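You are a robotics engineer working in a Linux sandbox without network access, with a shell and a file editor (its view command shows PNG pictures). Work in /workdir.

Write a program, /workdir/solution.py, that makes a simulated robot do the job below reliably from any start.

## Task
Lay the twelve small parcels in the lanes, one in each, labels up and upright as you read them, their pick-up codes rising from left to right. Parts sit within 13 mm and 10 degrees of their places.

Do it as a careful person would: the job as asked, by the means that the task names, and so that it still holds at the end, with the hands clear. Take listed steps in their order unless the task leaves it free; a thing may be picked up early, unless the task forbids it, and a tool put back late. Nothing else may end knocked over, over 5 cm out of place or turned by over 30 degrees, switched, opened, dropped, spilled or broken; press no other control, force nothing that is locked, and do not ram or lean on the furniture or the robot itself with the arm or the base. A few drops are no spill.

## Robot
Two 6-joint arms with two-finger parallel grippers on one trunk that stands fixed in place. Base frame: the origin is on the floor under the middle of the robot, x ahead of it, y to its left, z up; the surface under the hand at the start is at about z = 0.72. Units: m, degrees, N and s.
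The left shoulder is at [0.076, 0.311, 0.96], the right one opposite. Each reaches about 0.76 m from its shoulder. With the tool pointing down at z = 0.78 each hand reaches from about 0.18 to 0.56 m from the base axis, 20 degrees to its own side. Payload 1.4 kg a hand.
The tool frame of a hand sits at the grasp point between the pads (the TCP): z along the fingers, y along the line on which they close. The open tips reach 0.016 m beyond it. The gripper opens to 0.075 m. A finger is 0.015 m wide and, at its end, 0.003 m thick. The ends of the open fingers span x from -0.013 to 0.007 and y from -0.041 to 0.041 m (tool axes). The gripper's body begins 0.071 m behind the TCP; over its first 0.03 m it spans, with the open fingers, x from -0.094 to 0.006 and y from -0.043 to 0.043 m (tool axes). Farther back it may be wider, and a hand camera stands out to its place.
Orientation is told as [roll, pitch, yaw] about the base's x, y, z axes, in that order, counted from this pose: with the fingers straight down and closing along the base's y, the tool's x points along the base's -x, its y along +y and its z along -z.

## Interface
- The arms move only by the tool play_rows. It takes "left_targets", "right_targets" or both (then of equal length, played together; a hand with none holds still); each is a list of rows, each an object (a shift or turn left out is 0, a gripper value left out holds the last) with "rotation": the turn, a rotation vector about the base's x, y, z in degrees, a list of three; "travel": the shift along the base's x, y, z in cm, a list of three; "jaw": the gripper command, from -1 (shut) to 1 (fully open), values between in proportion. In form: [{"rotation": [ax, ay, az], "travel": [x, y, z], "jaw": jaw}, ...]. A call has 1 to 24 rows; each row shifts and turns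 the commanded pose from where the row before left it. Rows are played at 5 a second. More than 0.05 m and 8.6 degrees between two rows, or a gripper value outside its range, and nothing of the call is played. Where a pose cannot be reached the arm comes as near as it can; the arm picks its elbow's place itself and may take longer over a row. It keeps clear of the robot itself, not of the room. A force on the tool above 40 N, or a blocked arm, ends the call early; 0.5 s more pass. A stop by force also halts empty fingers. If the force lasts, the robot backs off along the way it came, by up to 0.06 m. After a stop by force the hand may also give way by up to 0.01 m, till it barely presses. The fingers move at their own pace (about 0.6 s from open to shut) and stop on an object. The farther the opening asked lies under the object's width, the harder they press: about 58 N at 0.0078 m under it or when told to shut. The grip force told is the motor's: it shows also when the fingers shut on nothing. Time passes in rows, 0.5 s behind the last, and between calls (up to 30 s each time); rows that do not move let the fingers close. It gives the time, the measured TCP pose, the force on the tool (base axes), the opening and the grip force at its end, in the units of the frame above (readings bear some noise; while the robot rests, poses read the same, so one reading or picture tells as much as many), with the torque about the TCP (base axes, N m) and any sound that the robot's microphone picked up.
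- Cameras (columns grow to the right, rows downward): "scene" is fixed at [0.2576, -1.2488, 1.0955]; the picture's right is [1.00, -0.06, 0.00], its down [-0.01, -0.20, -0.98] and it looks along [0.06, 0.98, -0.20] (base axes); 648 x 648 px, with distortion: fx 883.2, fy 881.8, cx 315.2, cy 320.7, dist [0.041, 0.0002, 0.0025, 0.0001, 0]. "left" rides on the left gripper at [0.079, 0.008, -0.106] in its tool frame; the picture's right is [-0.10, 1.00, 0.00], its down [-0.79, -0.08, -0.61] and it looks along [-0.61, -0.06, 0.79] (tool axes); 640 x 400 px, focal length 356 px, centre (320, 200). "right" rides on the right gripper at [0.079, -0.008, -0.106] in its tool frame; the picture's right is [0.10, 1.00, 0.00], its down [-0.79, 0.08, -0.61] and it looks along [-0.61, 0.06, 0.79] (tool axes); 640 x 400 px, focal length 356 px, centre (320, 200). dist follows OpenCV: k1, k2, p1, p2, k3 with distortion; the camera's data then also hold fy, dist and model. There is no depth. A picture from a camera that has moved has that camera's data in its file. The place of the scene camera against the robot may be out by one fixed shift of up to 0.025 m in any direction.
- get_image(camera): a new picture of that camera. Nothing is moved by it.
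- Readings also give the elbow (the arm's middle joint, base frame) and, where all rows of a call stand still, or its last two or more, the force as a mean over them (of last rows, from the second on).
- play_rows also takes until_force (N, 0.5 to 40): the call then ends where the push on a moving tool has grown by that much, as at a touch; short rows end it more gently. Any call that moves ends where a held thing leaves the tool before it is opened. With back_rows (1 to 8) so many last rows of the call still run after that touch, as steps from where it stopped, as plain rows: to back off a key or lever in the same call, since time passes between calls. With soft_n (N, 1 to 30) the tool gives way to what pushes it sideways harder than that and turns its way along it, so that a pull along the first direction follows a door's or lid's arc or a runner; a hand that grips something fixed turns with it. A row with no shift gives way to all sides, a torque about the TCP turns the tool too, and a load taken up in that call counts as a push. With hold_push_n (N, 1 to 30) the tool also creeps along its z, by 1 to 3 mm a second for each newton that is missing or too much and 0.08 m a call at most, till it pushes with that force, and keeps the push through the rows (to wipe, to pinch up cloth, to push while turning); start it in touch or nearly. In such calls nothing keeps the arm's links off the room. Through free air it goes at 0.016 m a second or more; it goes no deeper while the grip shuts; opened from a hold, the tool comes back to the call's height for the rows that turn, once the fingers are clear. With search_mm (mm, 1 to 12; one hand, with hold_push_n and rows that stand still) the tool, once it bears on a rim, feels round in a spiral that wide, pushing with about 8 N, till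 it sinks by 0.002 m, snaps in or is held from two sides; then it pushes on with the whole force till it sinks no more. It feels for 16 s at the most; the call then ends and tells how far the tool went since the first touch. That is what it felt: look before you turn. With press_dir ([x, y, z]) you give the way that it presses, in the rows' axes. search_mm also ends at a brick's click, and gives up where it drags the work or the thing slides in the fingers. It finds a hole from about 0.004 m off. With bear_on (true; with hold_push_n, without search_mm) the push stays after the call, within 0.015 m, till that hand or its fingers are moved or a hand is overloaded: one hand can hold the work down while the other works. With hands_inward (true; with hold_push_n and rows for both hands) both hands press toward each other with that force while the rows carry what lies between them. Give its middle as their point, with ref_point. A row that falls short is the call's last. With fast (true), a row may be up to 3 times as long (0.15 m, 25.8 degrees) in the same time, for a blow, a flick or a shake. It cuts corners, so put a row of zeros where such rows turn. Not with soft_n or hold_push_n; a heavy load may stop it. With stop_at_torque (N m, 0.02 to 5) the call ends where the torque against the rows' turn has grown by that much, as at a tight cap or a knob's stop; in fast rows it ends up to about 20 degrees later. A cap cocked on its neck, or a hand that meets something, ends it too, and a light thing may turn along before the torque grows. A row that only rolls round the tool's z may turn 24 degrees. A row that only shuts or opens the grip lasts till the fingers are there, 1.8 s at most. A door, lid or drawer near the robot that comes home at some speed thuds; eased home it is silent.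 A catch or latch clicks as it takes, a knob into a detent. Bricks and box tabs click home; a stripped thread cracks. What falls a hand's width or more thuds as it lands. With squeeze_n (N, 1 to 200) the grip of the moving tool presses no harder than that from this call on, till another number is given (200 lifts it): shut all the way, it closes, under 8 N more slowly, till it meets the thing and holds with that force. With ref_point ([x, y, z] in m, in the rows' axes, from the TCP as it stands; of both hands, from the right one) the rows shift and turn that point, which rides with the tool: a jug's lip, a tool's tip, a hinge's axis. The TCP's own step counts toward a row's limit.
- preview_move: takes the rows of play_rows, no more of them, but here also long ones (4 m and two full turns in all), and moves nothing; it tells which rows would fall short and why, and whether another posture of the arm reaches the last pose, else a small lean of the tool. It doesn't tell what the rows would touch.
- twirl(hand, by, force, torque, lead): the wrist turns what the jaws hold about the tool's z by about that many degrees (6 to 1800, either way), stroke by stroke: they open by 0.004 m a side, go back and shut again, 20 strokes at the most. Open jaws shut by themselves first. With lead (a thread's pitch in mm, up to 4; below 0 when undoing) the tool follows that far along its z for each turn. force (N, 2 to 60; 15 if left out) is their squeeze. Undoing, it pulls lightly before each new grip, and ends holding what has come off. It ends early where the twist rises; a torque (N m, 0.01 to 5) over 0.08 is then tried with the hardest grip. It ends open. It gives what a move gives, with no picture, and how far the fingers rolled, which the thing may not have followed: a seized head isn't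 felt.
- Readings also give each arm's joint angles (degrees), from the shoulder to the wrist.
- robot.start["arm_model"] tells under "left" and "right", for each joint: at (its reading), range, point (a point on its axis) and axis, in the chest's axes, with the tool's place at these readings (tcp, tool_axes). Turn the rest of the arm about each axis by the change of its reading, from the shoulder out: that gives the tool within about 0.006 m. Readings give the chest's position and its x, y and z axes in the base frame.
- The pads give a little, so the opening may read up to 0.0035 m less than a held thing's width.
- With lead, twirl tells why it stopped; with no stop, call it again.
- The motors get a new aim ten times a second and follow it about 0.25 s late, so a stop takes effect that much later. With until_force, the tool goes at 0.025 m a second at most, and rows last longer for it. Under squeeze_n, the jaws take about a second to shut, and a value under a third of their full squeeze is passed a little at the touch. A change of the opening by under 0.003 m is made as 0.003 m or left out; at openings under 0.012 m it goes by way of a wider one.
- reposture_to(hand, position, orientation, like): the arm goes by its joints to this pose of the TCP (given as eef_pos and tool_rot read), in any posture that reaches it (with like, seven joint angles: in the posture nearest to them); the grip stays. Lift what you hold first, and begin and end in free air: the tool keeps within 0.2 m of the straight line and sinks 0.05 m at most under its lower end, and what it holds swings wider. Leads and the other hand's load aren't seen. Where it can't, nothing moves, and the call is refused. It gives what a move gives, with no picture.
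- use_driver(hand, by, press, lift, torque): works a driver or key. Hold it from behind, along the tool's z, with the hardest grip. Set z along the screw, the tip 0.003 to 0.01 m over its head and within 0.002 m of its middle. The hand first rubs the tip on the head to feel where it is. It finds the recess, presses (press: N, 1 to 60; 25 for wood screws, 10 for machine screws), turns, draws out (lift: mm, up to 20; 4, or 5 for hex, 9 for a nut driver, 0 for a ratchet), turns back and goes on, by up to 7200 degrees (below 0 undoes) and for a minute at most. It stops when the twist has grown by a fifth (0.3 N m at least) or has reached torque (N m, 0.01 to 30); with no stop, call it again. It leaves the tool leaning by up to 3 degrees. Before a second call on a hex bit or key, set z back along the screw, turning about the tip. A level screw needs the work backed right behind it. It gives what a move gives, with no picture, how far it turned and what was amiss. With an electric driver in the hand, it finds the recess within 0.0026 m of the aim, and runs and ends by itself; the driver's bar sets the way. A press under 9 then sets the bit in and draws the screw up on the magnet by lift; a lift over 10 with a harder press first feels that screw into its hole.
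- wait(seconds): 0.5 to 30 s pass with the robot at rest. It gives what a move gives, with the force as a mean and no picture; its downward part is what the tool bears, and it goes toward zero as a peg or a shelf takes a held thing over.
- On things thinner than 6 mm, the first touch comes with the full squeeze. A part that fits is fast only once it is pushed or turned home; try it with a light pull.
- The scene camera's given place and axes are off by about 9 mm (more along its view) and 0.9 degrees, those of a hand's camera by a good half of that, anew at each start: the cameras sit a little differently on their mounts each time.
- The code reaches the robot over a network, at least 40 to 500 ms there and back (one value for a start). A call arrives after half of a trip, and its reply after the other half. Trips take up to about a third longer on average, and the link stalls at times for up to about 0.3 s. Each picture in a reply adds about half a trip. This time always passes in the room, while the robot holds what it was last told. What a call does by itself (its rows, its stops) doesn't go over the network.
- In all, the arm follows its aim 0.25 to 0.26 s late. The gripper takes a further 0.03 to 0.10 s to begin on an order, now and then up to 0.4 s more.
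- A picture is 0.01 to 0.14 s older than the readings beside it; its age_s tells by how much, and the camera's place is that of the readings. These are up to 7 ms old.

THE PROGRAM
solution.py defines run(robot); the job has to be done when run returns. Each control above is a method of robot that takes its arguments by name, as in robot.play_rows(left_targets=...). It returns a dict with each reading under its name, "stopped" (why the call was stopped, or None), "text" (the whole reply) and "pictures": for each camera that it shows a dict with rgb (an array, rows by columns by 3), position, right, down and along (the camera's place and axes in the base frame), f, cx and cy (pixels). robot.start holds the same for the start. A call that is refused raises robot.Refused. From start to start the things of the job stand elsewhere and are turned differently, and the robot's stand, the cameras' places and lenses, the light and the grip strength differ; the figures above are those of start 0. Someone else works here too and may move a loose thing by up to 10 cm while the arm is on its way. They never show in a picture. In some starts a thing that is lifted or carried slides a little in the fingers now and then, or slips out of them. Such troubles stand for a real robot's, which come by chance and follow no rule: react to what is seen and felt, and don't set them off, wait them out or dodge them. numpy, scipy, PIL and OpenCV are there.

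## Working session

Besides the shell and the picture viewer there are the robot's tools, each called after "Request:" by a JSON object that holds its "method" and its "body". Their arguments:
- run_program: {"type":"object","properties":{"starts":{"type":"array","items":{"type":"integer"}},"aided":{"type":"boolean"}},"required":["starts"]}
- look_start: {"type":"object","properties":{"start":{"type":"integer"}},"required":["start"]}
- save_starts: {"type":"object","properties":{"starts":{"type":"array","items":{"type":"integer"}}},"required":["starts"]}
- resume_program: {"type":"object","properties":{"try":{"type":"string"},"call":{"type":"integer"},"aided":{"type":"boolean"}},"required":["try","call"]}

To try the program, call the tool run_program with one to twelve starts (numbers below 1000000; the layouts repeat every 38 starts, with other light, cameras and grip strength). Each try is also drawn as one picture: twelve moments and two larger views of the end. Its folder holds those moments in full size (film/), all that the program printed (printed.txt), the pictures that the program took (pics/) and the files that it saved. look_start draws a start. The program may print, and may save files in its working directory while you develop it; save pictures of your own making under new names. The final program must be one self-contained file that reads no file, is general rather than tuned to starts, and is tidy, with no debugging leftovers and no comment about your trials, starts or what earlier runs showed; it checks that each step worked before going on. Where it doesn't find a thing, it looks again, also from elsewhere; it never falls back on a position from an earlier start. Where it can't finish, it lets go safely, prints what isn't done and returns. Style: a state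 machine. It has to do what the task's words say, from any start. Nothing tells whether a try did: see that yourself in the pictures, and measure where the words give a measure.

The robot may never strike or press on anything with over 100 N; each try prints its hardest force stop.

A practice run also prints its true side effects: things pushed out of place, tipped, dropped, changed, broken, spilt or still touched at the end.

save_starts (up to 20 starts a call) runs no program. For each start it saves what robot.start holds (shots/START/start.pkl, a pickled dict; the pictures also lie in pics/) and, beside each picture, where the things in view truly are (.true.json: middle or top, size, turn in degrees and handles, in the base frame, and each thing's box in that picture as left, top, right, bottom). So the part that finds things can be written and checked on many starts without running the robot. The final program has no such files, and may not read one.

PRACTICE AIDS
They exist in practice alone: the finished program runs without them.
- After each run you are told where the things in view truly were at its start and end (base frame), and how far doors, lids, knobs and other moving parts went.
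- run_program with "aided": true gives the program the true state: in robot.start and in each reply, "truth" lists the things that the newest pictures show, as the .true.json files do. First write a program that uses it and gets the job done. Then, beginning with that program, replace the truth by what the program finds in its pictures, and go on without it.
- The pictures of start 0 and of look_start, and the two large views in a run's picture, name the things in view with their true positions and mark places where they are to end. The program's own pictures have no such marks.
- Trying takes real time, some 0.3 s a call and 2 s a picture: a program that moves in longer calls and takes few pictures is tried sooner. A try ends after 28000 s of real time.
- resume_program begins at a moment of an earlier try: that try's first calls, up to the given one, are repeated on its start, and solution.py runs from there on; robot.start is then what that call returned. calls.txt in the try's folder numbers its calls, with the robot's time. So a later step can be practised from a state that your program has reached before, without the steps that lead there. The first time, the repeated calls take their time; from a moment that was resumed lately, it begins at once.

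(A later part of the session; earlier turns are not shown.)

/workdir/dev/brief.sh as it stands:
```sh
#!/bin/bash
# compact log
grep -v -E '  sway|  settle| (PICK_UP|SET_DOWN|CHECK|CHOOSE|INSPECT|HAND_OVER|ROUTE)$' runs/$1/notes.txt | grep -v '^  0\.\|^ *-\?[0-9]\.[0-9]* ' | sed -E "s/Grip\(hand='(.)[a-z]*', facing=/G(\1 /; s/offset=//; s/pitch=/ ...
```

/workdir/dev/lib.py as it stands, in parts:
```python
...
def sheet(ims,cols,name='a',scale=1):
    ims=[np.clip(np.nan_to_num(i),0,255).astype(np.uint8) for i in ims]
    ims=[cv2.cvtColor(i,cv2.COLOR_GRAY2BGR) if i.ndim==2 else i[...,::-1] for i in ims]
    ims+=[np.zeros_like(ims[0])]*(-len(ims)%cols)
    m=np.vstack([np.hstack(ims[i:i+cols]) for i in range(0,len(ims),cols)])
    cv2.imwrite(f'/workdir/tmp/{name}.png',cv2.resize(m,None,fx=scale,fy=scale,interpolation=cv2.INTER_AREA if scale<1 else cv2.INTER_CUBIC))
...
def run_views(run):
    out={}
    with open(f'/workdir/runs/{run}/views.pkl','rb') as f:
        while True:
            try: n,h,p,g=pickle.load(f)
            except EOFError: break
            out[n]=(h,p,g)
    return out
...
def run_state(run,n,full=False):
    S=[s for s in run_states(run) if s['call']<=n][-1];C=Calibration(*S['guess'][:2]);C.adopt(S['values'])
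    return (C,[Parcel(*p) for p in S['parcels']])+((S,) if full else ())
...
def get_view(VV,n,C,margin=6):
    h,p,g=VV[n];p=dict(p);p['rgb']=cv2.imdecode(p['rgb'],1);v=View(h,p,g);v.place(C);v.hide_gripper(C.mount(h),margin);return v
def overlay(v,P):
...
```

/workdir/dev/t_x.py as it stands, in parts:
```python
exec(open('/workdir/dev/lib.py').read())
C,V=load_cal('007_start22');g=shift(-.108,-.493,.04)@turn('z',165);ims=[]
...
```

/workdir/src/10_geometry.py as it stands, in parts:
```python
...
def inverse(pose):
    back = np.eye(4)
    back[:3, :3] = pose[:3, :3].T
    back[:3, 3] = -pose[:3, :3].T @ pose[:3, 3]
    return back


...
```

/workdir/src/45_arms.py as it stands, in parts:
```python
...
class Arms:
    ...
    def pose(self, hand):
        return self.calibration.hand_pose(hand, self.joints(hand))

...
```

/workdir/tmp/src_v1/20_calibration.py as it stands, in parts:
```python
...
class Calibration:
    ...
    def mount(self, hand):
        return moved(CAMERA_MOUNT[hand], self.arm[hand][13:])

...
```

View /workdir/runs/010_start9/film.png

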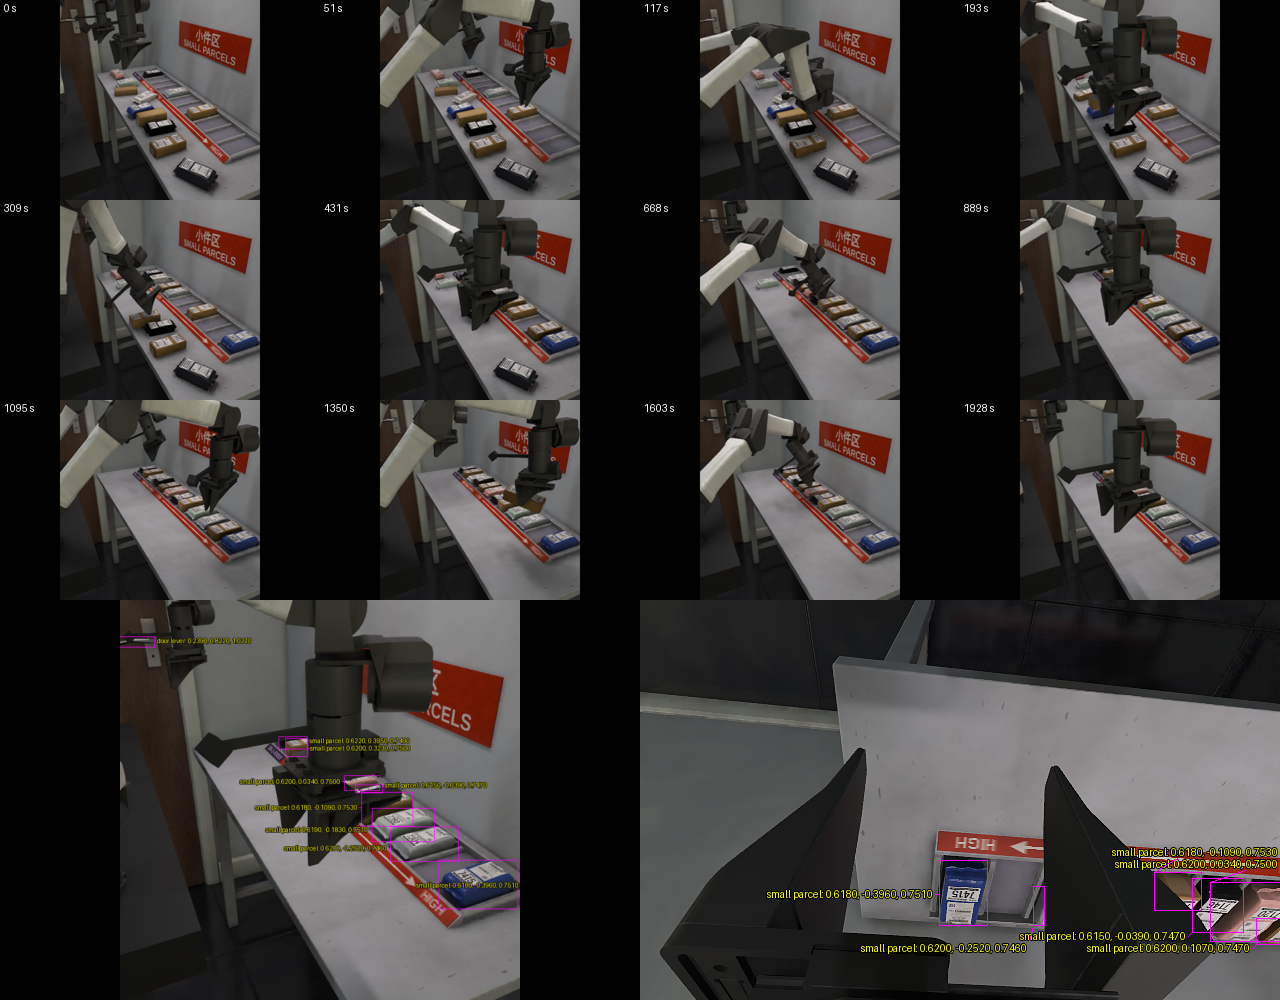

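```bash
cd /workdir && awk '$1>=684 && $1<=698 || $1>=757 && $1<=777' runs/010_start9/notes.txt | cut -c1-150; echo; dev/brief.sh 010_start35 | grep -v -E ' (shut|held|down) ' | head -150
```

```text
 684 1318 1159.9   settle [ 2.1 -0.3  4.4  0.1  0.1  0.3] 51.7943 [-2.5, -0.5, 3.0]
 685 1319 1161.2   settle [ 2.1  0.2  4.   0.4 -0.1  0.2] 52.2426 [-2.6, -0.2, 7.2]
 686 1320 1162.5   settle [ 1.9  0.6  3.6  0.4 -0.1  0.2] 52.3432 [-3.9, -0.4, 6.7]
 688 1322 1165.2 shut [ 1.9 -0.1 -5.7 -0.2 -0.8 -0.2] 0.0519 21.1
 689 1324 1167.3 SET_DOWN
 691 1327 1168.8   sway [ 0.7 -0.7  0.4] 45.4754
 691 1327 1168.8 held [-5.   0.4  5.2  0.2  0.5  0.1] 0.0516
 692 1331 1171.6   settle [ 1.9  0.7  5.   0.  -0.4 -0.1] 53.069 [-3.0, 0.2, -0.6]
 693 1333 1172.9   settle [-1.1  0.5 -0.4 -0.   0.1 -0. ] 52.1632 [-0.7, 0.2, -1.2]
 694 1334 1174.5   settle [-0.2  0.2  0.6 -0.1  0.1 -0. ] 52.7333 [-0.1, 0.6, -0.5]
 694 1334 1174.5 down [-0.5  0.2  0.5 -0.1  0.1 -0.1] [-0.1, 0.6, -0.5]
 696 1339 1182.3 CHECK
 697 1340 1182.3   sway [ 0.8 -0.6  0.2] 47.0291
 697 1340 1182.3 label False
 698 1342 1183.8 STOP stopped in row 2 (right hand): the force on the tool passed its limit at 44 N (the readings are from after the stop); the comman
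 698 1342 1183.8 RECOVER
 757 1462 1283.2   settle [ 4.2  0.8  8.5 -0.2 -0.2 -0.2] 49.177 [-0.2, 0.3, -0.3]
 758 1463 1284.5   settle [ 1.1  0.1  0.6 -0.  -0.3 -0.1] 49.9786 [0.3, 0.1, -0.3]
 759 1464 1287.1   settle [-1.  -0.1 -2.4  0.2  0.2  0.2] 52.603 [-3.6, 0.3, 0.2]
 760 1466 1288.8 shut [-3.8 -1.2 -5.1  0.3  0.5  0.2] 0.0519 20.5
 761 1469 1290.7 SET_DOWN
 763 1472 1292.0   sway [ 0.6 -0.4  0.4] 45.7643
 763 1472 1292.0 held [ 1.2  1.  -3.7  0.2 -7.1 -0.6] 0.0519
 764 1476 1295.6   settle [ 4.5 -0.5  4.7 -0.  -1.   0.2] 26.7614 [-2.6, 0.3, -1.0]
 765 1477 1296.9   settle [-3.6 -0.4 -2.8  0.1  0.4  0.1] 27.5835 [0.8, -0.5, -1.3]
 766 1478 1298.2   settle [ 8.  -0.4  5.7 -0.1 -1.3 -0.1] 21.129 [1.3, 0.5, -1.0]
 767 1479 1299.5   settle [-9.8  1.1 -7.8  0.1  1.9 -0. ] 23.7743 [0.2, -0.6, -0.9]
 769 1482 1302.9   settle [-4.7  0.5  2.8  0.1  0.5 -0.1] 33.5191 [-2.8, 0.9, -0.6]
 770 1484 1304.2   settle [ 6.1  0.  -0.5 -0.  -1.   0.1] 24.0622 [2.9, -0.6, -1.8]
 771 1485 1305.6   settle [-1.2 -0.3 -2.  -0.1 -0.  -0. ] 29.5138 [3.2, 0.6, 0.1]
 771 1485 1305.6 down [-0.5 -0.3 -2.3 -0.1 -0.  -0. ] [3.2, 0.6, 0.1]
 773 1490 1313.5 CHECK
 774 1491 1313.5   sway [ 0.6 -0.7  0.6] 24.0223
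 774 1491 1313.5 label False
 776 1494 1314.9   sway [ 0.5 -0.1 -0.1] 22.145
 776 1494 1314.9 label False
 776 1494 1314.9 SURVEY

 0 0 0.0 ORIENT
 3 4 2.0 SURVEY
 81 126 70.2 calibration True [ 0.463 0.052 0.188 0.002 0.002 0.001 -0.156 -1.202 0.203 1.447 0.436 1.632 -0.066 -1.603 -1.294 -0.684 0.004 -0.001 -0.006 -0.597 0.192 0.2
 89 180 113.8 parcels 12 
 7012 n=4 [-180.9 -176.8 16.5] yaw 0.1 tilt 0 [124. 56. 33.]
 7021c n=2 [ 96.2 -163.5 18.1] yaw -90.1 tilt 0 [116. 52. 36.1]
 7035 n=8 [-178.9 78. 14.7] yaw 161.0 tilt 0 [124. 56. 29.3]
 7053 n=5 [-194.5 -379.2 20.3] yaw -16.7 tilt 0 [124. 56. 40.7]
 7120 n=5 [-166.4 431.4 17.7] yaw -62.5 tilt 0 [124. 56. 35.3]
 7146 n=3 [ 0.6 324.7 26.1] yaw -0.0 tilt 0 [124. 56. 28.1]
 7280 n=4 [-191.7 306.7 18.6] yaw 0.1 tilt 0 [124. 56. 37.1]
 7304 n=3 [-0.9 35.7 26.3] yaw 0.1 tilt 0 [124. 56. 28.5]
 7340c n=5 [-170.7 -272.6 16.9] yaw -176.5 tilt 0 [116. 52. 33.8]
 7415 n=4 [-187.9 -18.2 20. ] yaw -3.8 tilt 0 [124. 56. 40.1]
 ?c n=0 [-189.4 208.1 15.2] yaw 158.6 tilt 180 [113.3 51. 30.3]
 ?c n=0 [-183.7 -98.1 22.4] yaw 2.0 tilt 180 [116.6 47.3 44.8]
 89 181 113.8 move None [-0.189 0.208 0.015] 159 G(l 180, 0.025, 0) False
 96 192 124.9 box 1.0 [-0.1 0.7 -0. 0. 0. -0. ]
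 103 217 142.1 read [((0.9225044846534729), 7102, ([ -68.6, -0.5, -0.7, 4. , -179.6, -0.6]))]
 103 217 142.1 grasp [7.5 1.4 0.5 0.2 0.7 1.6]
 106 227 149.4 taken [ 1.8 -0.4 -0.2 -0.2 0.1 0.1] 0.0516 0.0516
 109 239 157.7 onward 2.4141 [-0.225 0.192 0. ] 75.0
 122 263 175.9 label [ 0.3 1.3 0.2 -0. 0.7 0.1]
 122 264 175.9 move None [-0.184 -0.098 0.022] 2 G(l 0, 0.025, 0) False
 126 274 188.1 box 0.9688 [-2.9 0.5 -0. 0. 0. -0.3]
 141 309 212.7 read [((0.9182242155075073), 7208, ([ 7.2, -0.7, -1.8, -0.1, 0.2, -0. ]))]
 141 309 212.7 grasp [ 8.2 -2.3 1.3 -0.4 0.8 0.7]
 145 321 220.8 taken [ 0.4 -0.4 -1. -0.1 0.2 -0.1] 0.0498 0.0498
 148 333 229.4 onward 0.6683 [ 0. -0.108 0.012] 0.0
 157 352 242.2 label [-1.9 0.9 -1.6 -0.5 1.8 0.3]
 157 353 242.2 move 7102 [-0.226 0.193 0.015] 75 G(l 0, 0.0, -18) (([0. , 0.108, 0.012]), 0)
 160 364 252.7 label False
 162 366 255.2 label [-0.1 -1.4 -0.1 0.3 1.4 0.2]
 178 393 278.5 label False
 185 400 284.2 label [ 1.7 -1.5 -0.3 0.1 1.7 0.3]
 185 402 284.2 move 7304 [-0.001 0.036 0.026] 0 G(r 0, 0.0, -26) (([ 0. , -0.252, 0.012]), 0)
 188 410 293.7 label [ 0.3 0.9 -0. -0. 0.4 0. ]
 202 432 314.2 label False
 204 435 316.7 label [-0. -0.1 -0.4 0.1 1.3 0.4]
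 204 436 316.7 move 7120 [-0.166 0.431 0.018] -63 G(l 0, 0.0, -10) (([0. , 0.036, 0.012]), 0)
 212 447 328.6 label [ 0. 0.4 -0.6 -0.2 2.2 0.1]
 233 476 356.3 label [ 0.1 -0.9 -0.5 -0.1 2.2 0.4]
 233 477 356.3 move 7146 [0.001 0.325 0.026] 0 G(l 0, 0.0, -18) (([ 0. , -0.036, 0.012]), 0)
 240 485 364.6 label False
 242 488 366.5 label [ 1.2 -0.6 -0.2 0.7 1.7 -0.4]
 246 495 374.8 RECOVER
 247 497 377.2 SURVEY
 344 625 485.2 parcels 12 
 7012 n=5 [-181.2 -176.7 15.6] yaw 0.2 tilt 0 [124. 56. 33.]
 7021c n=3 [ 98.2 -165.7 16.1] yaw -90.4 tilt 0 [116. 52. 36.1]
 7035 n=4 [-179.1 77.9 13.8] yaw 160.8 tilt 0 [124. 56. 29.3]
 7053 n=5 [-194.6 -379.2 20. ] yaw -16.7 tilt 0 [124. 56. 40.7]
 7102c n=4 [ 1.6 106.7 26.9] yaw 0.2 tilt 0 [113.3 52.6 30.3]
 7120 n=2 [-0.9 34.5 29.6] yaw 0.3 tilt 0 [124. 54.6 35.3]
 7146 n=3 [ -8. 324.9 23.1] yaw -3.6 tilt 0 [124. 52.2 28.1]
 7208c n=2 [ -0.5 -105.3 28.6] yaw 0.5 tilt 0 [116.6 50.8 44.8]
 7280 n=4 [-191.8 306.7 18.5] yaw 0.1 tilt 0 [124. 56. 37.1]
 7304 n=2 [ 0.1 -252.9 23.9] yaw 0.4 tilt 0 [124. 51.8 28.5]
 7340c n=5 [-170.4 -272.7 15.8] yaw -176.4 tilt 0 [116. 52. 33.8]
 7415 n=4 [-188.4 -17.8 19.9] yaw -3.6 tilt 0 [124. 56. 40.1]
 344 627 485.2 move 7146 [-0.008 0.325 0.023] -4 G(l 0, 0.0, -10) (([ 0. , -0.036, 0.012]), 0)
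 348 632 493.0 label [ 0.4 -1.5 0.8 0. 0.3 -0.8]
 360 648 512.4 label [-1.5 -2.6 0. 0.4 1.2 1. ]
 360 650 512.4 move 7012 [-0.181 -0.177 0.016] 0 G(l 0, 0.025, -26) (([0. , 0.396, 0.012]), 0)
 367 656 520.6 label False
 371 660 524.3 label [ 1.4 -0.3 -0.4 -0.6 2.1 0.5]
 ! 373 None ["left hand out of reach, approached as far as the arm can: row 1 (row 1: the arm would meet the robot's body; short by 0.008 m and 0.0 degrees)"]
 ! 374 None ["left hand out of reach, approached as far as the arm can: row 1 (row 1: the arm would meet the robot's body; short by 0.01 m and 0.0 degrees)"]
 ! 375 None ["left hand out of reach, approached as far as the arm can: row 1 (row 1: the arm would meet the robot's body; short by 0.01 m and 0.0 degrees)"]
 ! 376 None ["left hand out of reach, approached as far as the arm can: row 1 (row 1: the arm would meet the robot's body; short by 0.01 m and 0.0 degrees)"]
 ! 377 None ["left hand out of reach, approached as far as the arm can: row 1 (row 1: the arm would meet the robot's body; short by 0.01 m and 0.0 degrees)"]
 377 664 531.0 RECOVER
 378 667 535.9 SURVEY
 462 780 639.4 parcels 12 
 7012 n=3 [-181.1 -177.1 16.3] yaw 0.2 tilt 0 [124. 56. 33.]
 7021c n=3 [ 99.2 -165.5 15.6] yaw -90.4 tilt 0 [116. 52. 36.1]
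 7035 n=5 [-178.6 77.2 12.8] yaw 160.8 tilt 0 [124. 56. 29.3]
 7053 n=4 [-194.6 -379.5 19.9] yaw -16.7 tilt 0 [124. 56. 40.7]
 7102c n=4 [ 2.4 106.8 25. ] yaw 0.1 tilt 0 [113.3 52.6 30.3]
 7120 n=4 [-0.7 34.7 29.2] yaw 0.4 tilt 0 [124. 54.6 35.3]
 7146 n=3 [ -2.1 -37.9 27.3] yaw 1.2 tilt 0 [124. 52.4 28.1]
 7208c n=2 [ -2. -109. 33.7] yaw 0.1 tilt 0 [116.6 50.8 44.8]
 7280 n=4 [-192. 306.6 18.7] yaw 0.1 tilt 0 [124. 56. 37.1]
 7304 n=2 [ 1.7 -252.8 21.6] yaw 0.1 tilt 0 [124. 51.8 28.5]
 7340c n=3 [-170.6 -272.8 16.2] yaw -176.6 tilt 0 [116. 52. 33.8]
 7415 n=2 [-189.3 -17.9 20.1] yaw -3.8 tilt 0 [124. 56. 40.1]
 462 781 639.4 move 7012 [-0.181 -0.177 0.016] 0 G(l 0, 0.025, -26) (([0. , 0.396, 0.012]), 0)
 469 791 653.1 label False
 471 793 655.4 label [ 1.3 0.1 -0.5 -0.8 2.2 0.4]
 ! 474 None ["left hand out of reach, approached as far as the arm can: row 1 (row 1: the arm would meet the robot's body; short by 0.008 m and 0.0 degrees)"]
 ! 475 None ["left hand out of reach, approached as far as the arm can: row 1 (row 1: the arm would meet the robot's body; short by 0.008 m and 0.0 degrees)"]
 ! 476 None ["left hand out of reach, approached as far as the arm can: row 1 (row 1: the arm would meet the robot's body; short by 0.008 m and 0.0 degrees)"]
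 ! 477 None ["left hand out of reach, approached as far as the arm can: row 1 (row 1: the arm would meet the robot's body; short by 0.008 m and 0.0 degrees)"]
 ! 478 None ["left hand out of reach, approached as far as the arm can: row 1 (row 1: the arm would meet the robot's body; short by 0.008 m and 0.0 degrees)"]
 478 799 663.6 RECOVER
 479 802 668.4 SURVEY
 553 921 765.8 parcels 12 
 7012 n=3 [-181.1 -177.3 17.6] yaw 0.2 tilt 0 [124. 56. 33.]
 7021c n=4 [ 99.2 -165.4 15.5] yaw -90.3 tilt 0 [116. 52. 36.1]
 7035 n=4 [-179.1 77.3 12.9] yaw 160.7 tilt 0 [124. 56. 29.3]
 7053 n=5 [-194.7 -379.3 20. ] yaw -16.7 tilt 0 [124. 56. 40.7]
 7102c n=4 [ 2.4 106.1 25.2] yaw 0.0 tilt 0 [113.3 52.6 30.3]
 7120 n=3 [-0.2 34.4 29.8] yaw 0.3 tilt 0 [124. 54.6 35.3]
 7146 n=3 [ -2.8 -38.3 27.4] yaw 1.4 tilt 0 [124. 52.4 28.1]
 7208c n=2 [ -1.9 -107.5 32.5] yaw 0.5 tilt 0 [116.6 50.8 44.8]
 7280 n=4 [-191.9 306.7 18.1] yaw 0.1 tilt 0 [124. 56. 37.1]
 7304 n=2 [ 1.5 -253.7 22.4] yaw -0.2 tilt 0 [124. 51.8 28.5]
 7340c n=5 [-170.5 -272.5 16. ] yaw -176.4 tilt 0 [116. 52. 33.8]
 7415 n=4 [-188.8 -17.7 19.9] yaw -3.5 tilt 0 [124. 56. 40.1]
 553 922 765.8 move 7012 [-0.181 -0.177 0.018] 0 G(l 0, 0.025, -26) (([0. , 0.396, 0.012]), 0)
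 560 932 779.5 label False
 566 938 784.5 label [ 0.4 0.1 -0.8 -0.7 2.8 0.5]
 ! 568 None ["left hand out of reach, approached as far as the arm can: row 1 (row 1: the arm would meet the robot's body; short by 0.008 m and 0.0 degrees)"]
 ! 569 None ["left hand out of reach, approached as far as the arm can: row 1 (row 1: the arm would meet the robot's body; short by 0.008 m and 0.0 degrees)"]
 ! 570 None ["left hand out of reach, approached as far as the arm can: row 1 (row 1: the arm would meet the robot's body; short by 0.008 m and 0.0 degrees)"]
 ! 571 None ["left hand out of reach, approached as far as the arm can: row 1 (row 1: the arm would meet the robot's body; short by 0.008 m and 0.0 degrees)"]
 ! 572 None ["left hand out of reach, approached as far as the arm can: row 1 (row 1: the arm would meet the robot's body; short by 0.008 m and 0.0 degrees)"]
 572 944 791.1 RECOVER
 573 947 796.0 SURVEY
 666 1081 907.4 parcels 12 
 7012 n=5 [-181.2 -176.4 15.2] yaw 0.2 tilt 0 [124. 56. 33.]
 7021c n=2 [ 96.5 -166.2 18.4] yaw -90.3 tilt 0 [116. 52. 36.1]
 7035 n=4 [-179. 77.9 13.8] yaw 160.9 tilt 0 [124. 56. 29.3]
 7053 n=5 [-194.8 -379.2 20.1] yaw -16.7 tilt 0 [124. 56. 40.7]
 7102c n=4 [ 1.5 106.6 26.8] yaw 0.1 tilt 0 [113.3 52.6 30.3]
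 7120 n=2 [-1.1 34.3 29.5] yaw 0.3 tilt 0 [124. 54.6 35.3]
 7146 n=3 [ -3.3 -38.1 27.6] yaw 1.5 tilt 0 [124. 52.4 28.1]
 7208c n=2 [ -3.1 -111.8 35.4] yaw -0.1 tilt 0 [116.6 50.8 44.8]
 7280 n=4 [-192. 306.7 18.6] yaw 0.1 tilt 0 [124. 56. 37.1]
 7304 n=2 [ 2.2 -253.4 19.9] yaw -0.1 tilt 0 [124. 51.8 28.5]
 7340c n=4 [-170.7 -272.9 16.6] yaw -176.5 tilt 0 [116. 52. 33.8]
 7415 n=4 [-188.5 -17.6 20. ] yaw -3.7 tilt 0 [124. 56. 40.1]
 666 1082 907.4 move 7304 [ 0.002 -0.253 0.02 ] 0 G(r 0, 0.0, -18) (([ 0. , -0.252, 0.012]), 0)
 668 1089 915.4 label [ 0.4 1.4 1.4 0.3 -1.1 0.5]
 672 1095 922.5 RECOVER
 673 1098 925.6 SURVEY
 767 1231 1037.0 parcels 12 
 7012 n=4 [-181. -176.5 15.3] yaw 0.2 tilt 0 [124. 56. 33.]
 7021c n=2 [ 100.7 -161.7 14.6] yaw -90.1 tilt 0 [116. 52. 36.1]
 7035 n=5 [-178.6 76.8 12.6] yaw 160.8 tilt 0 [124. 56. 29.3]
 7053 n=4 [-194.7 -379.4 20. ] yaw -16.7 tilt 0 [124. 56. 40.7]
 7102c n=4 [ 2.7 106. 24.4] yaw -0.1 tilt 0 [113.3 52.6 30.3]
 7120 n=4 [-1.2 34.5 29.7] yaw 0.4 tilt 0 [124. 54.6 35.3]
 7146 n=3 [ -3.4 -37.1 28.5] yaw 1.5 tilt 0 [124. 52.4 28.1]
 7208c n=2 [ -1.9 -108.8 33.5] yaw 0.1 tilt 0 [116.6 50.8 44.8]
 7280 n=4 [-191.7 306.5 18.4] yaw 0.1 tilt 0 [124. 56. 37.1]
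 7304 n=2 [ -1.4 -247.5 25.6] yaw 6.2 tilt 11 [124. 52. 28.5]
 7340c n=3 [-170.8 -272.7 16.1] yaw -176.5 tilt 0 [116. 52. 33.8]
 7415 n=4 [-188.4 -18.1 19.5] yaw -3.6 tilt 0 [124. 56. 40.1]
 767 1234 1037.0 move 7304 [-0.001 -0.247 0.026] 6 G(r 0, 0.0, -18) (([ 0. , -0.252, 0.012]), 0)
```

```bash
cd /workdir && dev/brief.sh 010_start28 | grep -v -E ' (shut|held|down) |^ 7[0-9]{3}c? n=' | cut -c1-110 | head -190
```

```text
 0 0 0.0 ORIENT
 3 4 2.4 SURVEY
 48 82 45.2 calibration True [ 0.475 -0.052 -0.197 -0.005 0.003 0.001 -0.154 -1.562 -0.444 1.822 -0.324 -2.68 
 49 133 58.3 parcels 12 
 ?c n=0 [-211.2 193.7 14.9] yaw 173.0 tilt 180 [112. 50.6 29.8]
 ?c n=0 [-201.8 -100.6 22.4] yaw 177.7 tilt 180 [116.6 47. 44.9]
 49 134 58.3 move None [-0.211 0.194 0.015] 173 G(l 180, 0.025, 0) False
 51 148 82.3 box 1.0 [-0.5 0.4 -0. -0. 0. -0.6]
 58 169 99.7 read [((0.9241560697555542), 7102, ([-67.5, 1.2, -1.8, -4.5, 179.6, 0.5]))]
 58 169 99.7 grasp [ 6.7 4.1 -0.2 0.2 0.2 1.9]
 62 179 108.0 taken [ 0.2 0.5 -0.3 -0.1 0.1 0.2] 0.0517 0.0517
 65 189 116.1 onward 0.6911 [0. 0.108 0.012] 0.0
 72 208 129.0 label [ 0.2 -0.6 -0.1 0. 1.2 0.3]
 72 209 129.0 move None [-0.202 -0.101 0.022] 178 G(r 180, 0.025, 0) False
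 74 214 133.6 box 0.9231 [ 1.4 1.1 -0. 0. -0. 1.2]
 82 239 151.8 read [((0.9254271388053894), 7208, ([-72.5, -1.9, -1.8, 1.5, 179.2, -1.8]))]
 82 239 151.8 grasp [ 4.7 -1.8 -2.5 -0.8 -0.1 -0.4]
 85 249 159.1 taken [ 2.2 0.1 -0.1 -0.2 0.2 0. ] 0.0497 0.0499
 88 260 167.4 onward 2.7013 [-0.225 0.216 0. ] 60.0
 ! 91 None ["left hand out of reach, approached as far as the arm can: row 7 (row 7: the arm would meet the ro
 ! 92 None ["left hand out of reach, approached as far as the arm can: row 1 (row 1: the arm would meet the ro
 ! 93 None ["left hand out of reach, approached as far as the arm can: row 1 (row 1: the arm would meet the ro
 ! 94 None ["left hand out of reach, approached as far as the arm can: row 1 (row 1: the arm would meet the ro
 ! 95 None ["left hand out of reach, approached as far as the arm can: row 1 (row 1: the arm would meet the ro
 ! 96 None ["left hand out of reach, approached as far as the arm can: row 1 (row 1: the arm would meet the ro
 ! 97 None ["left hand out of reach, approached as far as the arm can: row 1 (row 1: the arm would meet the ro
 ! 98 None ["left hand out of reach, approached as far as the arm can: row 1 (row 1: the arm would meet the ro
 ! 99 None ["left hand out of reach, approached as far as the arm can: row 1 (row 1: the arm would meet the ro
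 ! 100 None ["left hand out of reach, approached as far as the arm can: row 1 (row 1: the arm would meet the r
 100 284 182.4 RECOVER
 100 284 182.4 onward 2.9826 [0. 0.18 0.012] 0.0
 110 309 198.4 SURVEY
 163 401 251.0 parcels 12 
 163 403 251.0 move 7304 [-0. 0.035 0.027] 0 G(r 0, 0.0, -18) (([ 0. , -0.252, 0.012]), 0)
 165 418 276.4 label [ 0.4 1. -0.7 -0. 1.3 0.2]
 179 440 296.6 label [ 1.1 -0.1 -0.5 0.2 1.3 -0.1]
 179 442 296.6 move 7120 [-0.188 0.466 0.016] -26 G(l 0, 0.0, -18) (([0. , 0.036, 0.012]), 0)
 182 447 303.5 label [ 0.9 -1.3 -0. -0.8 2.1 0.2]
 193 466 323.2 label [ 0.7 -1.1 -0.5 -0.1 2.2 1.1]
 193 467 323.2 move 7146 [0.005 0.325 0.021] 0 G(l 0, 0.0, -34) (([ 0. , -0.036, 0.012]), 0)
 195 472 328.1 label False
 197 475 330.6 label [-0.3 -1.8 0.9 0.6 0.1 -0.8]
 211 498 354.1 label False
 213 501 356.1 label [ 4.1 -2.2 0.9 0.8 0.4 -0.5]
 213 502 356.1 move 7208 [0.003 0.175 0.025] -1 G(r 0, -0.025, -34) (([ 0. , -0.108, 0.012]), 0)
 218 512 368.3 label [ 1.7 4.9 3.1 0.1 -0.6 0.9]
 218 513 368.3 move 7208 [0.005 0.181 0.028] 0 G(r 0, -0.025, -34) (([ 0. , -0.108, 0.012]), 0)
 219 514 368.3 label [-3.2 -0.1 1.8 -0. 0.3 -0.1]
 231 536 388.8 label [-3.7 1.6 -2. -0.4 2.5 -0.1]
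 231 537 388.8 move 7340 [-0.198 -0.286 0.017] -170 G(r 180, 0.0, 0) (([-0.145, -0.312, 0. ]), 75)
 233 541 393.7 label [-1.8 0. -1.3 -0.2 -1.6 -0.1]
 244 560 412.8 label [-0. -0.8 -0.9 0.6 -1.3 -0. ]
 244 561 412.8 move 7340 [-0.144 -0.312 0.016] 75 G(r 0, 0.0, -18) (([ 0. , -0.324, 0.012]), 0)
 247 567 421.1 label [ 1.2 0.6 -1. 0.7 0.7 -0. ]
 263 591 443.1 label False
 267 594 446.3 label [-0.8 0.6 -0.9 0.8 1.6 0.5]
 267 597 446.3 move 7012 [-0.154 -0.184 0.017] 16 G(r 0, 0.0, 0) (([-0.145, -0.144, 0. ]), -90)
 269 600 450.8 label [ 2. 0.5 -0.9 -0.8 2.6 0.4]
 282 622 473.4 label [-0. 0.7 -0.7 -0.8 1.9 1.1]
 282 622 473.4 move 7012 [-0.144 -0.144 0.016] -89 G(l 0, 0.0, -26) (([0. , 0.396, 0.012]), 0)
 288 632 486.7 label [ 0.3 -2.9 0.2 -1.3 1.5 -0.3]
 301 651 509.8 label False
 303 653 512.1 label [-1. -0.9 -0.6 -0.8 2.2 0.3]
 303 656 512.1 move 7021 [ 0.004 -0.176 0.025] 0 G(r 0, 0.0, -18) (([-0.205, -0.144, 0. ]), -75)
 306 660 519.3 label [-0.4 -2. 1.2 0.2 -0.6 -0. ]
 317 676 537.7 label False
 319 678 539.6 label [-1.9 0.2 -0.3 0.2 1.1 0.7]
 319 678 539.6 move 7021 [-0.205 -0.142 0.017] -74 G(l 0, 0.0, -18) (([0. , 0.324, 0.012]), 0)
 323 686 551.6 label False
 327 689 555.3 label [ 0.1 -1.7 -0.4 0.3 0.9 -0.1]
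 342 711 580.5 label False
 344 713 582.4 label [ 1.4 -0.5 -0.6 0.3 1.5 0. ]
 344 716 582.4 move 7280 [-0.199 0.313 0.019] -25 G(l 0, 0.0, 0) (([-0.165, 0.216, 0. ]), 0)
 346 719 587.0 label [ 0.8 0.7 -0.7 -0.1 -0.6 0.3]
 358 738 605.7 label [ 1.6 1.1 -0.9 0.6 -0. -0. ]
 358 739 605.7 move 7280 [-0.163 0.217 0.018] 0 G(r 0, 0.0, -18) (([ 0. , -0.18 , 0.012]), 0)
 362 746 615.8 label [-0.9 0.4 -0.3 -0.4 -2.3 0. ]
 378 768 639.9 label [-0.1 0.8 -1. -0.7 -0.9 -0.5]
 378 770 639.9 move 7415 [-0.184 -0.021 0.02 ] -174 G(l 180, 0.0, -10) (([-0.165, -0.072, 0. ]), 60)
 381 776 649.2 label [ 0.2 1.7 -0.7 -1.2 -0.9 0.5]
 402 802 676.7 label [-3.2 0.4 -0.4 -1.2 -1. -0.6]
 402 803 676.7 move 7415 [-0.167 -0.075 0.019] 59 G(r 0, 0.0, -18) (([ 0. , -0.396, 0.012]), 0)
 405 809 685.3 label [ 2.4 0.3 -0.6 0.1 0.8 -0.4]
 422 832 708.7 label [-0.8 1.2 -0.8 -0.4 1.2 -0. ]
 422 834 708.7 move 7035 [-0.206 0.114 0.014] -178 G(l 180, 0.0, 12) (([-0.165, 0.144, 0. ]), 60)
 425 842 717.2 label [-0.7 0.1 -0.4 -0.7 -1.5 0.2]
 439 869 740.0 label [-1.3 -0.6 -0.6 -0.6 -1.7 0.4]
 439 869 740.0 move 7035 [-0.165 0.143 0.014] 60 G(l 0, 0.0, -18) (([0. , 0.252, 0.012]), 0)
 442 876 747.8 label [ 0.6 -0.4 -0.8 -0.3 4.3 0. ]
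 455 896 768.6 label False
 457 898 770.5 label [ 0.5 -1.4 -0.9 -0.3 5. -0. ]
 457 901 770.5 move 7053 [-0.201 -0.45 0.019] 88 G(r 180, 0.0, 0) (([-0.145, -0.096, 0. ]), -90)
 460 907 779.8 label [-1.8 -0.7 -0.3 0.7 -4.5 0.2]
 473 929 802.8 label [-0.2 -0.3 -0.6 -0. -4.8 1.2]
 473 929 802.8 move 7053 [-0.145 -0.096 0.02 ] -89 G(l 0, 0.0, -18) (([0. , 0.18 , 0.012]), 0)
 476 936 812.0 label [ 1.5 -1.5 0.1 -0.2 -2.2 0.1]
 488 958 831.6 label False
 490 960 833.5 label [-3.6 -1.9 -0.4 -0.1 -1.1 0.8]
 490 960 833.5 SURVEY
 548 1060 914.3 parcels 12 
 548 1060 914.3 move 7053 [0.002 0.176 0.024] 0 G(l 0, 0.0, -18) (([0. , 0.18 , 0.012]), 0)
 552 1067 922.7 label False
 554 1069 925.0 label [-2.2 2.5 1.5 -0.3 -4.5 0.7]
 567 1089 943.7 label [ 0.4 -1.8 -0.4 -0.1 -1.7 -0.1]
 567 1089 943.7 move 7035 [0.005 0.251 0.018] 0 G(l 0, 0.0, -18) (([0. , 0.252, 0.012]), 0)
 569 1091 945.8 label [-1.5 1. 1.8 -0.7 1.4 0.2]
 586 1116 969.1 label False
 588 1118 971.2 label [ 3.2 -1.3 -0.8 -0.4 5. -2. ]
 588 1118 971.2 SURVEY
 653 1236 1059.6 parcels 12 
 653 1236 1059.6 move 7208 [ 0. -0.103 0.026] 0 G(r 0, 0.0, -18) (([ 0. , -0.108, 0.012]), 0)
 655 1243 1067.7 label [ 0.9 -2.9 1.9 -0.3 -1.2 -0.4]
 667 1261 1084.6 label False
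 674 1268 1090.5 label [-4.5 1. -1.2 0.3 2.5 0.5]
 674 1268 1090.5 move 7035 [0.008 0.249 0.017] -3 G(l 0, 0.0, -18) (([0. , 0.252, 0.012]), 0)
 677 1273 1097.1 label [-1.4 0.9 1.8 -1.1 0.8 0.3]
 694 1294 1119.5 label False
 696 1297 1121.7 label [ 0.2 -2.8 -0.8 -0.2 5. 0.3]
 696 1297 1121.7 SURVEY
 754 1392 1178.7 parcels 12 
 754 1393 1178.7 move 7053 [0.004 0.174 0.026] -1 G(l 0, 0.0, -18) (([0. , 0.18 , 0.012]), 0)
 756 1412 1210.0 label [-0.8 3.8 1.9 -0.6 -4.5 0.1]
 770 1431 1229.5 label [-0.4 -1.1 -0.4 -0.1 -1.6 0.4]
 770 1431 1229.5 SURVEY
 819 1539 1311.1 parcels 12 
 819 1539 1311.1 move 7053 [0.004 0.176 0.025] 0 G(l 0, 0.0, -18) (([0. , 0.18 , 0.012]), 0)
 821 1545 1319.0 label [-0.9 2.5 1.9 -0.9 -4.8 0.2]
 833 1563 1335.6 label [-1.9 -1.3 -0.2 -0.2 -1.8 0.2]
 833 1563 1335.6 move 7035 [0.005 0.249 0.018] 0 G(l 0, 0.0, -18) (([0. , 0.252, 0.012]), 0)
 837 1568 1339.3 label [-1.5 0.8 1.8 -1. 1.4 0.3]
 853 1590 1361.5 label False
 855 1592 1363.6 label [ 3.5 -2.6 -0.9 -0.3 5.1 -0.2]
 855 1592 1363.6 SURVEY
 919 1719 1460.3 parcels 12 
 919 1719 1460.3 move 7053 [0.003 0.175 0.024] 0 G(l 0, 0.0, -18) (([0. , 0.18 , 0.012]), 0)
 921 1727 1471.3 label [-0.9 4. 1.7 -0.6 -4.7 0.3]
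 934 1746 1489.5 label False
 936 1749 1491.5 label [-1.9 1.3 -0.3 -0.5 -1.4 -0.4]
 936 1749 1491.5 SURVEY
 984 1836 1541.2 parcels 12 
 984 1836 1541.2 move 7053 [0.002 0.177 0.025] -1 G(l 0, 0.0, -18) (([0. , 0.18 , 0.012]), 0)
 986 1856 1571.6 label [-1.2 3.8 1.9 -0.5 -4.7 0.2]
 999 1875 1589.8 label [-1. -1.1 -0.3 -0.2 -1.7 0.3]
 999 1875 1589.8 move 7035 [0.009 0.248 0.018] -1 G(l 0, 0.0, -18) (([0. , 0.252, 0.012]), 0)
1001 1878 1592.1 label [-2. 1.6 1.8 -1. 1.2 0.9]
1017 1904 1614.2 label False
1019 1906 1616.4 label [-0.8 -1.8 -0.9 -0.6 5.2 -0.1]
1019 1906 1616.4 SURVEY
1078 2039 1710.3 parcels 12 
1078 2039 1710.3 move 7035 [-0.003 0.25 0.023] 0 G(l 0, -0.025, -10) (([0. , 0.252, 0.012]), 0)
1080 2046 1719.9 label [ 1.1 0.6 -0.5 0.1 -0.6 0.1]
1094 2070 1740.1 label [-1. -0.4 -0.9 -0.2 4.7 0.2]
1094 2070 1740.1 SURVEY
1152 2208 1827.6 parcels 12 
1152 2209 1827.6 move 7035 [0.002 0.25 0.019] -1 G(l 0, 0.0, -18) (([0. , 0.252, 0.012]), 0)
1154 2216 1836.6 label [-1. 0.5 1.7 -1. 2.2 0.4]
1167 2239 1854.6 label False
1169 2242 1856.8 label [-2.1 -2. -0.9 -0.2 5.2 -0.1]
1169 2242 1856.8 SURVEY
1223 2369 1941.6 parcels 12 
1223 2370 1941.6 move 7035 [0.002 0.248 0.018] -1 G(l 0, 0.0, -18) (([0. , 0.252, 0.012]), 0)
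1225 2376 1949.2 label [-0.6 2.6 1.8 -0.8 1.4 1. ]
1243 2405 1972.8 label False
1245 2408 1975.0 label [ 0.5 0.1 -0.9 -0.5 5.2 -2.2]
1245 2408 1975.0 SURVEY
1301 2551 2060.5 parcels 12 
1301 2552 2060.5 move 7053 [0.003 0.175 0.025] 0 G(l 0, 0.0, -18) (([0. , 0.18 , 0.012]), 0)
1303 2559 2069.2 label [-1.3 2.7 1.7 -0.4 -4.6 0.4]
1318 2587 2089.8 label [-0.1 -0.7 -0.4 -0.2 -1.5 0. ]
1318 2587 2089.8 move 7340 [ 0.001 -0.325 0.022] 0 G(r 0, 0.0, -18) (([ 0. , -0.324, 0.012]), 0)
1321 2594 2096.4 label [ 0.6 2.3 1.5 0.8 -1.2 0.3]
1333 2613 2113.5 label False
1337 2616 2116.9 label [-3.7 0.6 -1. 0.9 1.6 0.8]
1337 2617 2116.9 move 7035 [0.005 0.251 0.018] -2 G(l 0, 0.0, -18) (([0. , 0.252, 0.012]), 0)
1340 2621 2122.9 label [-1.4 -0.2 1.8 -1.1 1.6 -0.2]
1355 2640 2143.9 label False
1357 2642 2146.0 label [-0.5 -1.7 -0.8 -0.4 5. 0.5]
```

```bash
cd /workdir && cat > dev/show.py <<'EOF'
exec(open('/workdir/dev/lib.py').read())
run=sys.argv[1];VV=run_views(run);ims=[]
for n in map(int,sys.argv[2:]):
    n=min(k for k in VV if k>=n);C,P=run_state(run,n-1);v=get_view(VV,n,C,6);im=overlay(v,P);cv2.putText(im,'%d gap %.1f'%(n,v.gap*1e3),(5,390),0,.7,(255,255,0),2);ims.append(im)
    h=v.pose@inverse(C.mount(v.hand));print(n,v.hand,h[:3,3]*1e3,v.joints)
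sheet(ims,2)
EOF
python dev/show.py 010_start9 691 697 763 774 138 142; sed -n '694,699p;771,776p' runs/010_start9/calls.txt
```

```text
691 right [   6.33 -325.02  120.04] [-4.   61.42 45.01 47.64  4.02  0.72]
697 right [   9.45 -324.27   34.44] [-4.15 70.38 46.5  39.03  4.63  0.99]
763 right [  -0.24 -323.47  118.77] [-3.91 61.16 45.39 49.02  4.12  0.7 ]
774 right [  -3.07 -323.21   34.61] [-3.94 81.68 22.2  59.47  3.99  0.79]
138 left [  3.58 253.22 100.14] [-5.09 62.83 46.93 45.17  1.5   0.35]
142 left [-225.26  142.84   70.97] [-31.27  23.53 126.2    5.81  22.79  36.99]
694 1174.5 s play_rows
695 1180.2 s play_rows
696 1182.3 s play_rows
697 1182.5 s get_image
698 1183.8 s play_rows
699 1185.9 s play_rows
771 1305.6 s play_rows
772 1311.3 s play_rows
773 1313.5 s play_rows
774 1313.8 s get_image
775 1314.9 s play_rows
776 1315.1 s get_image
```

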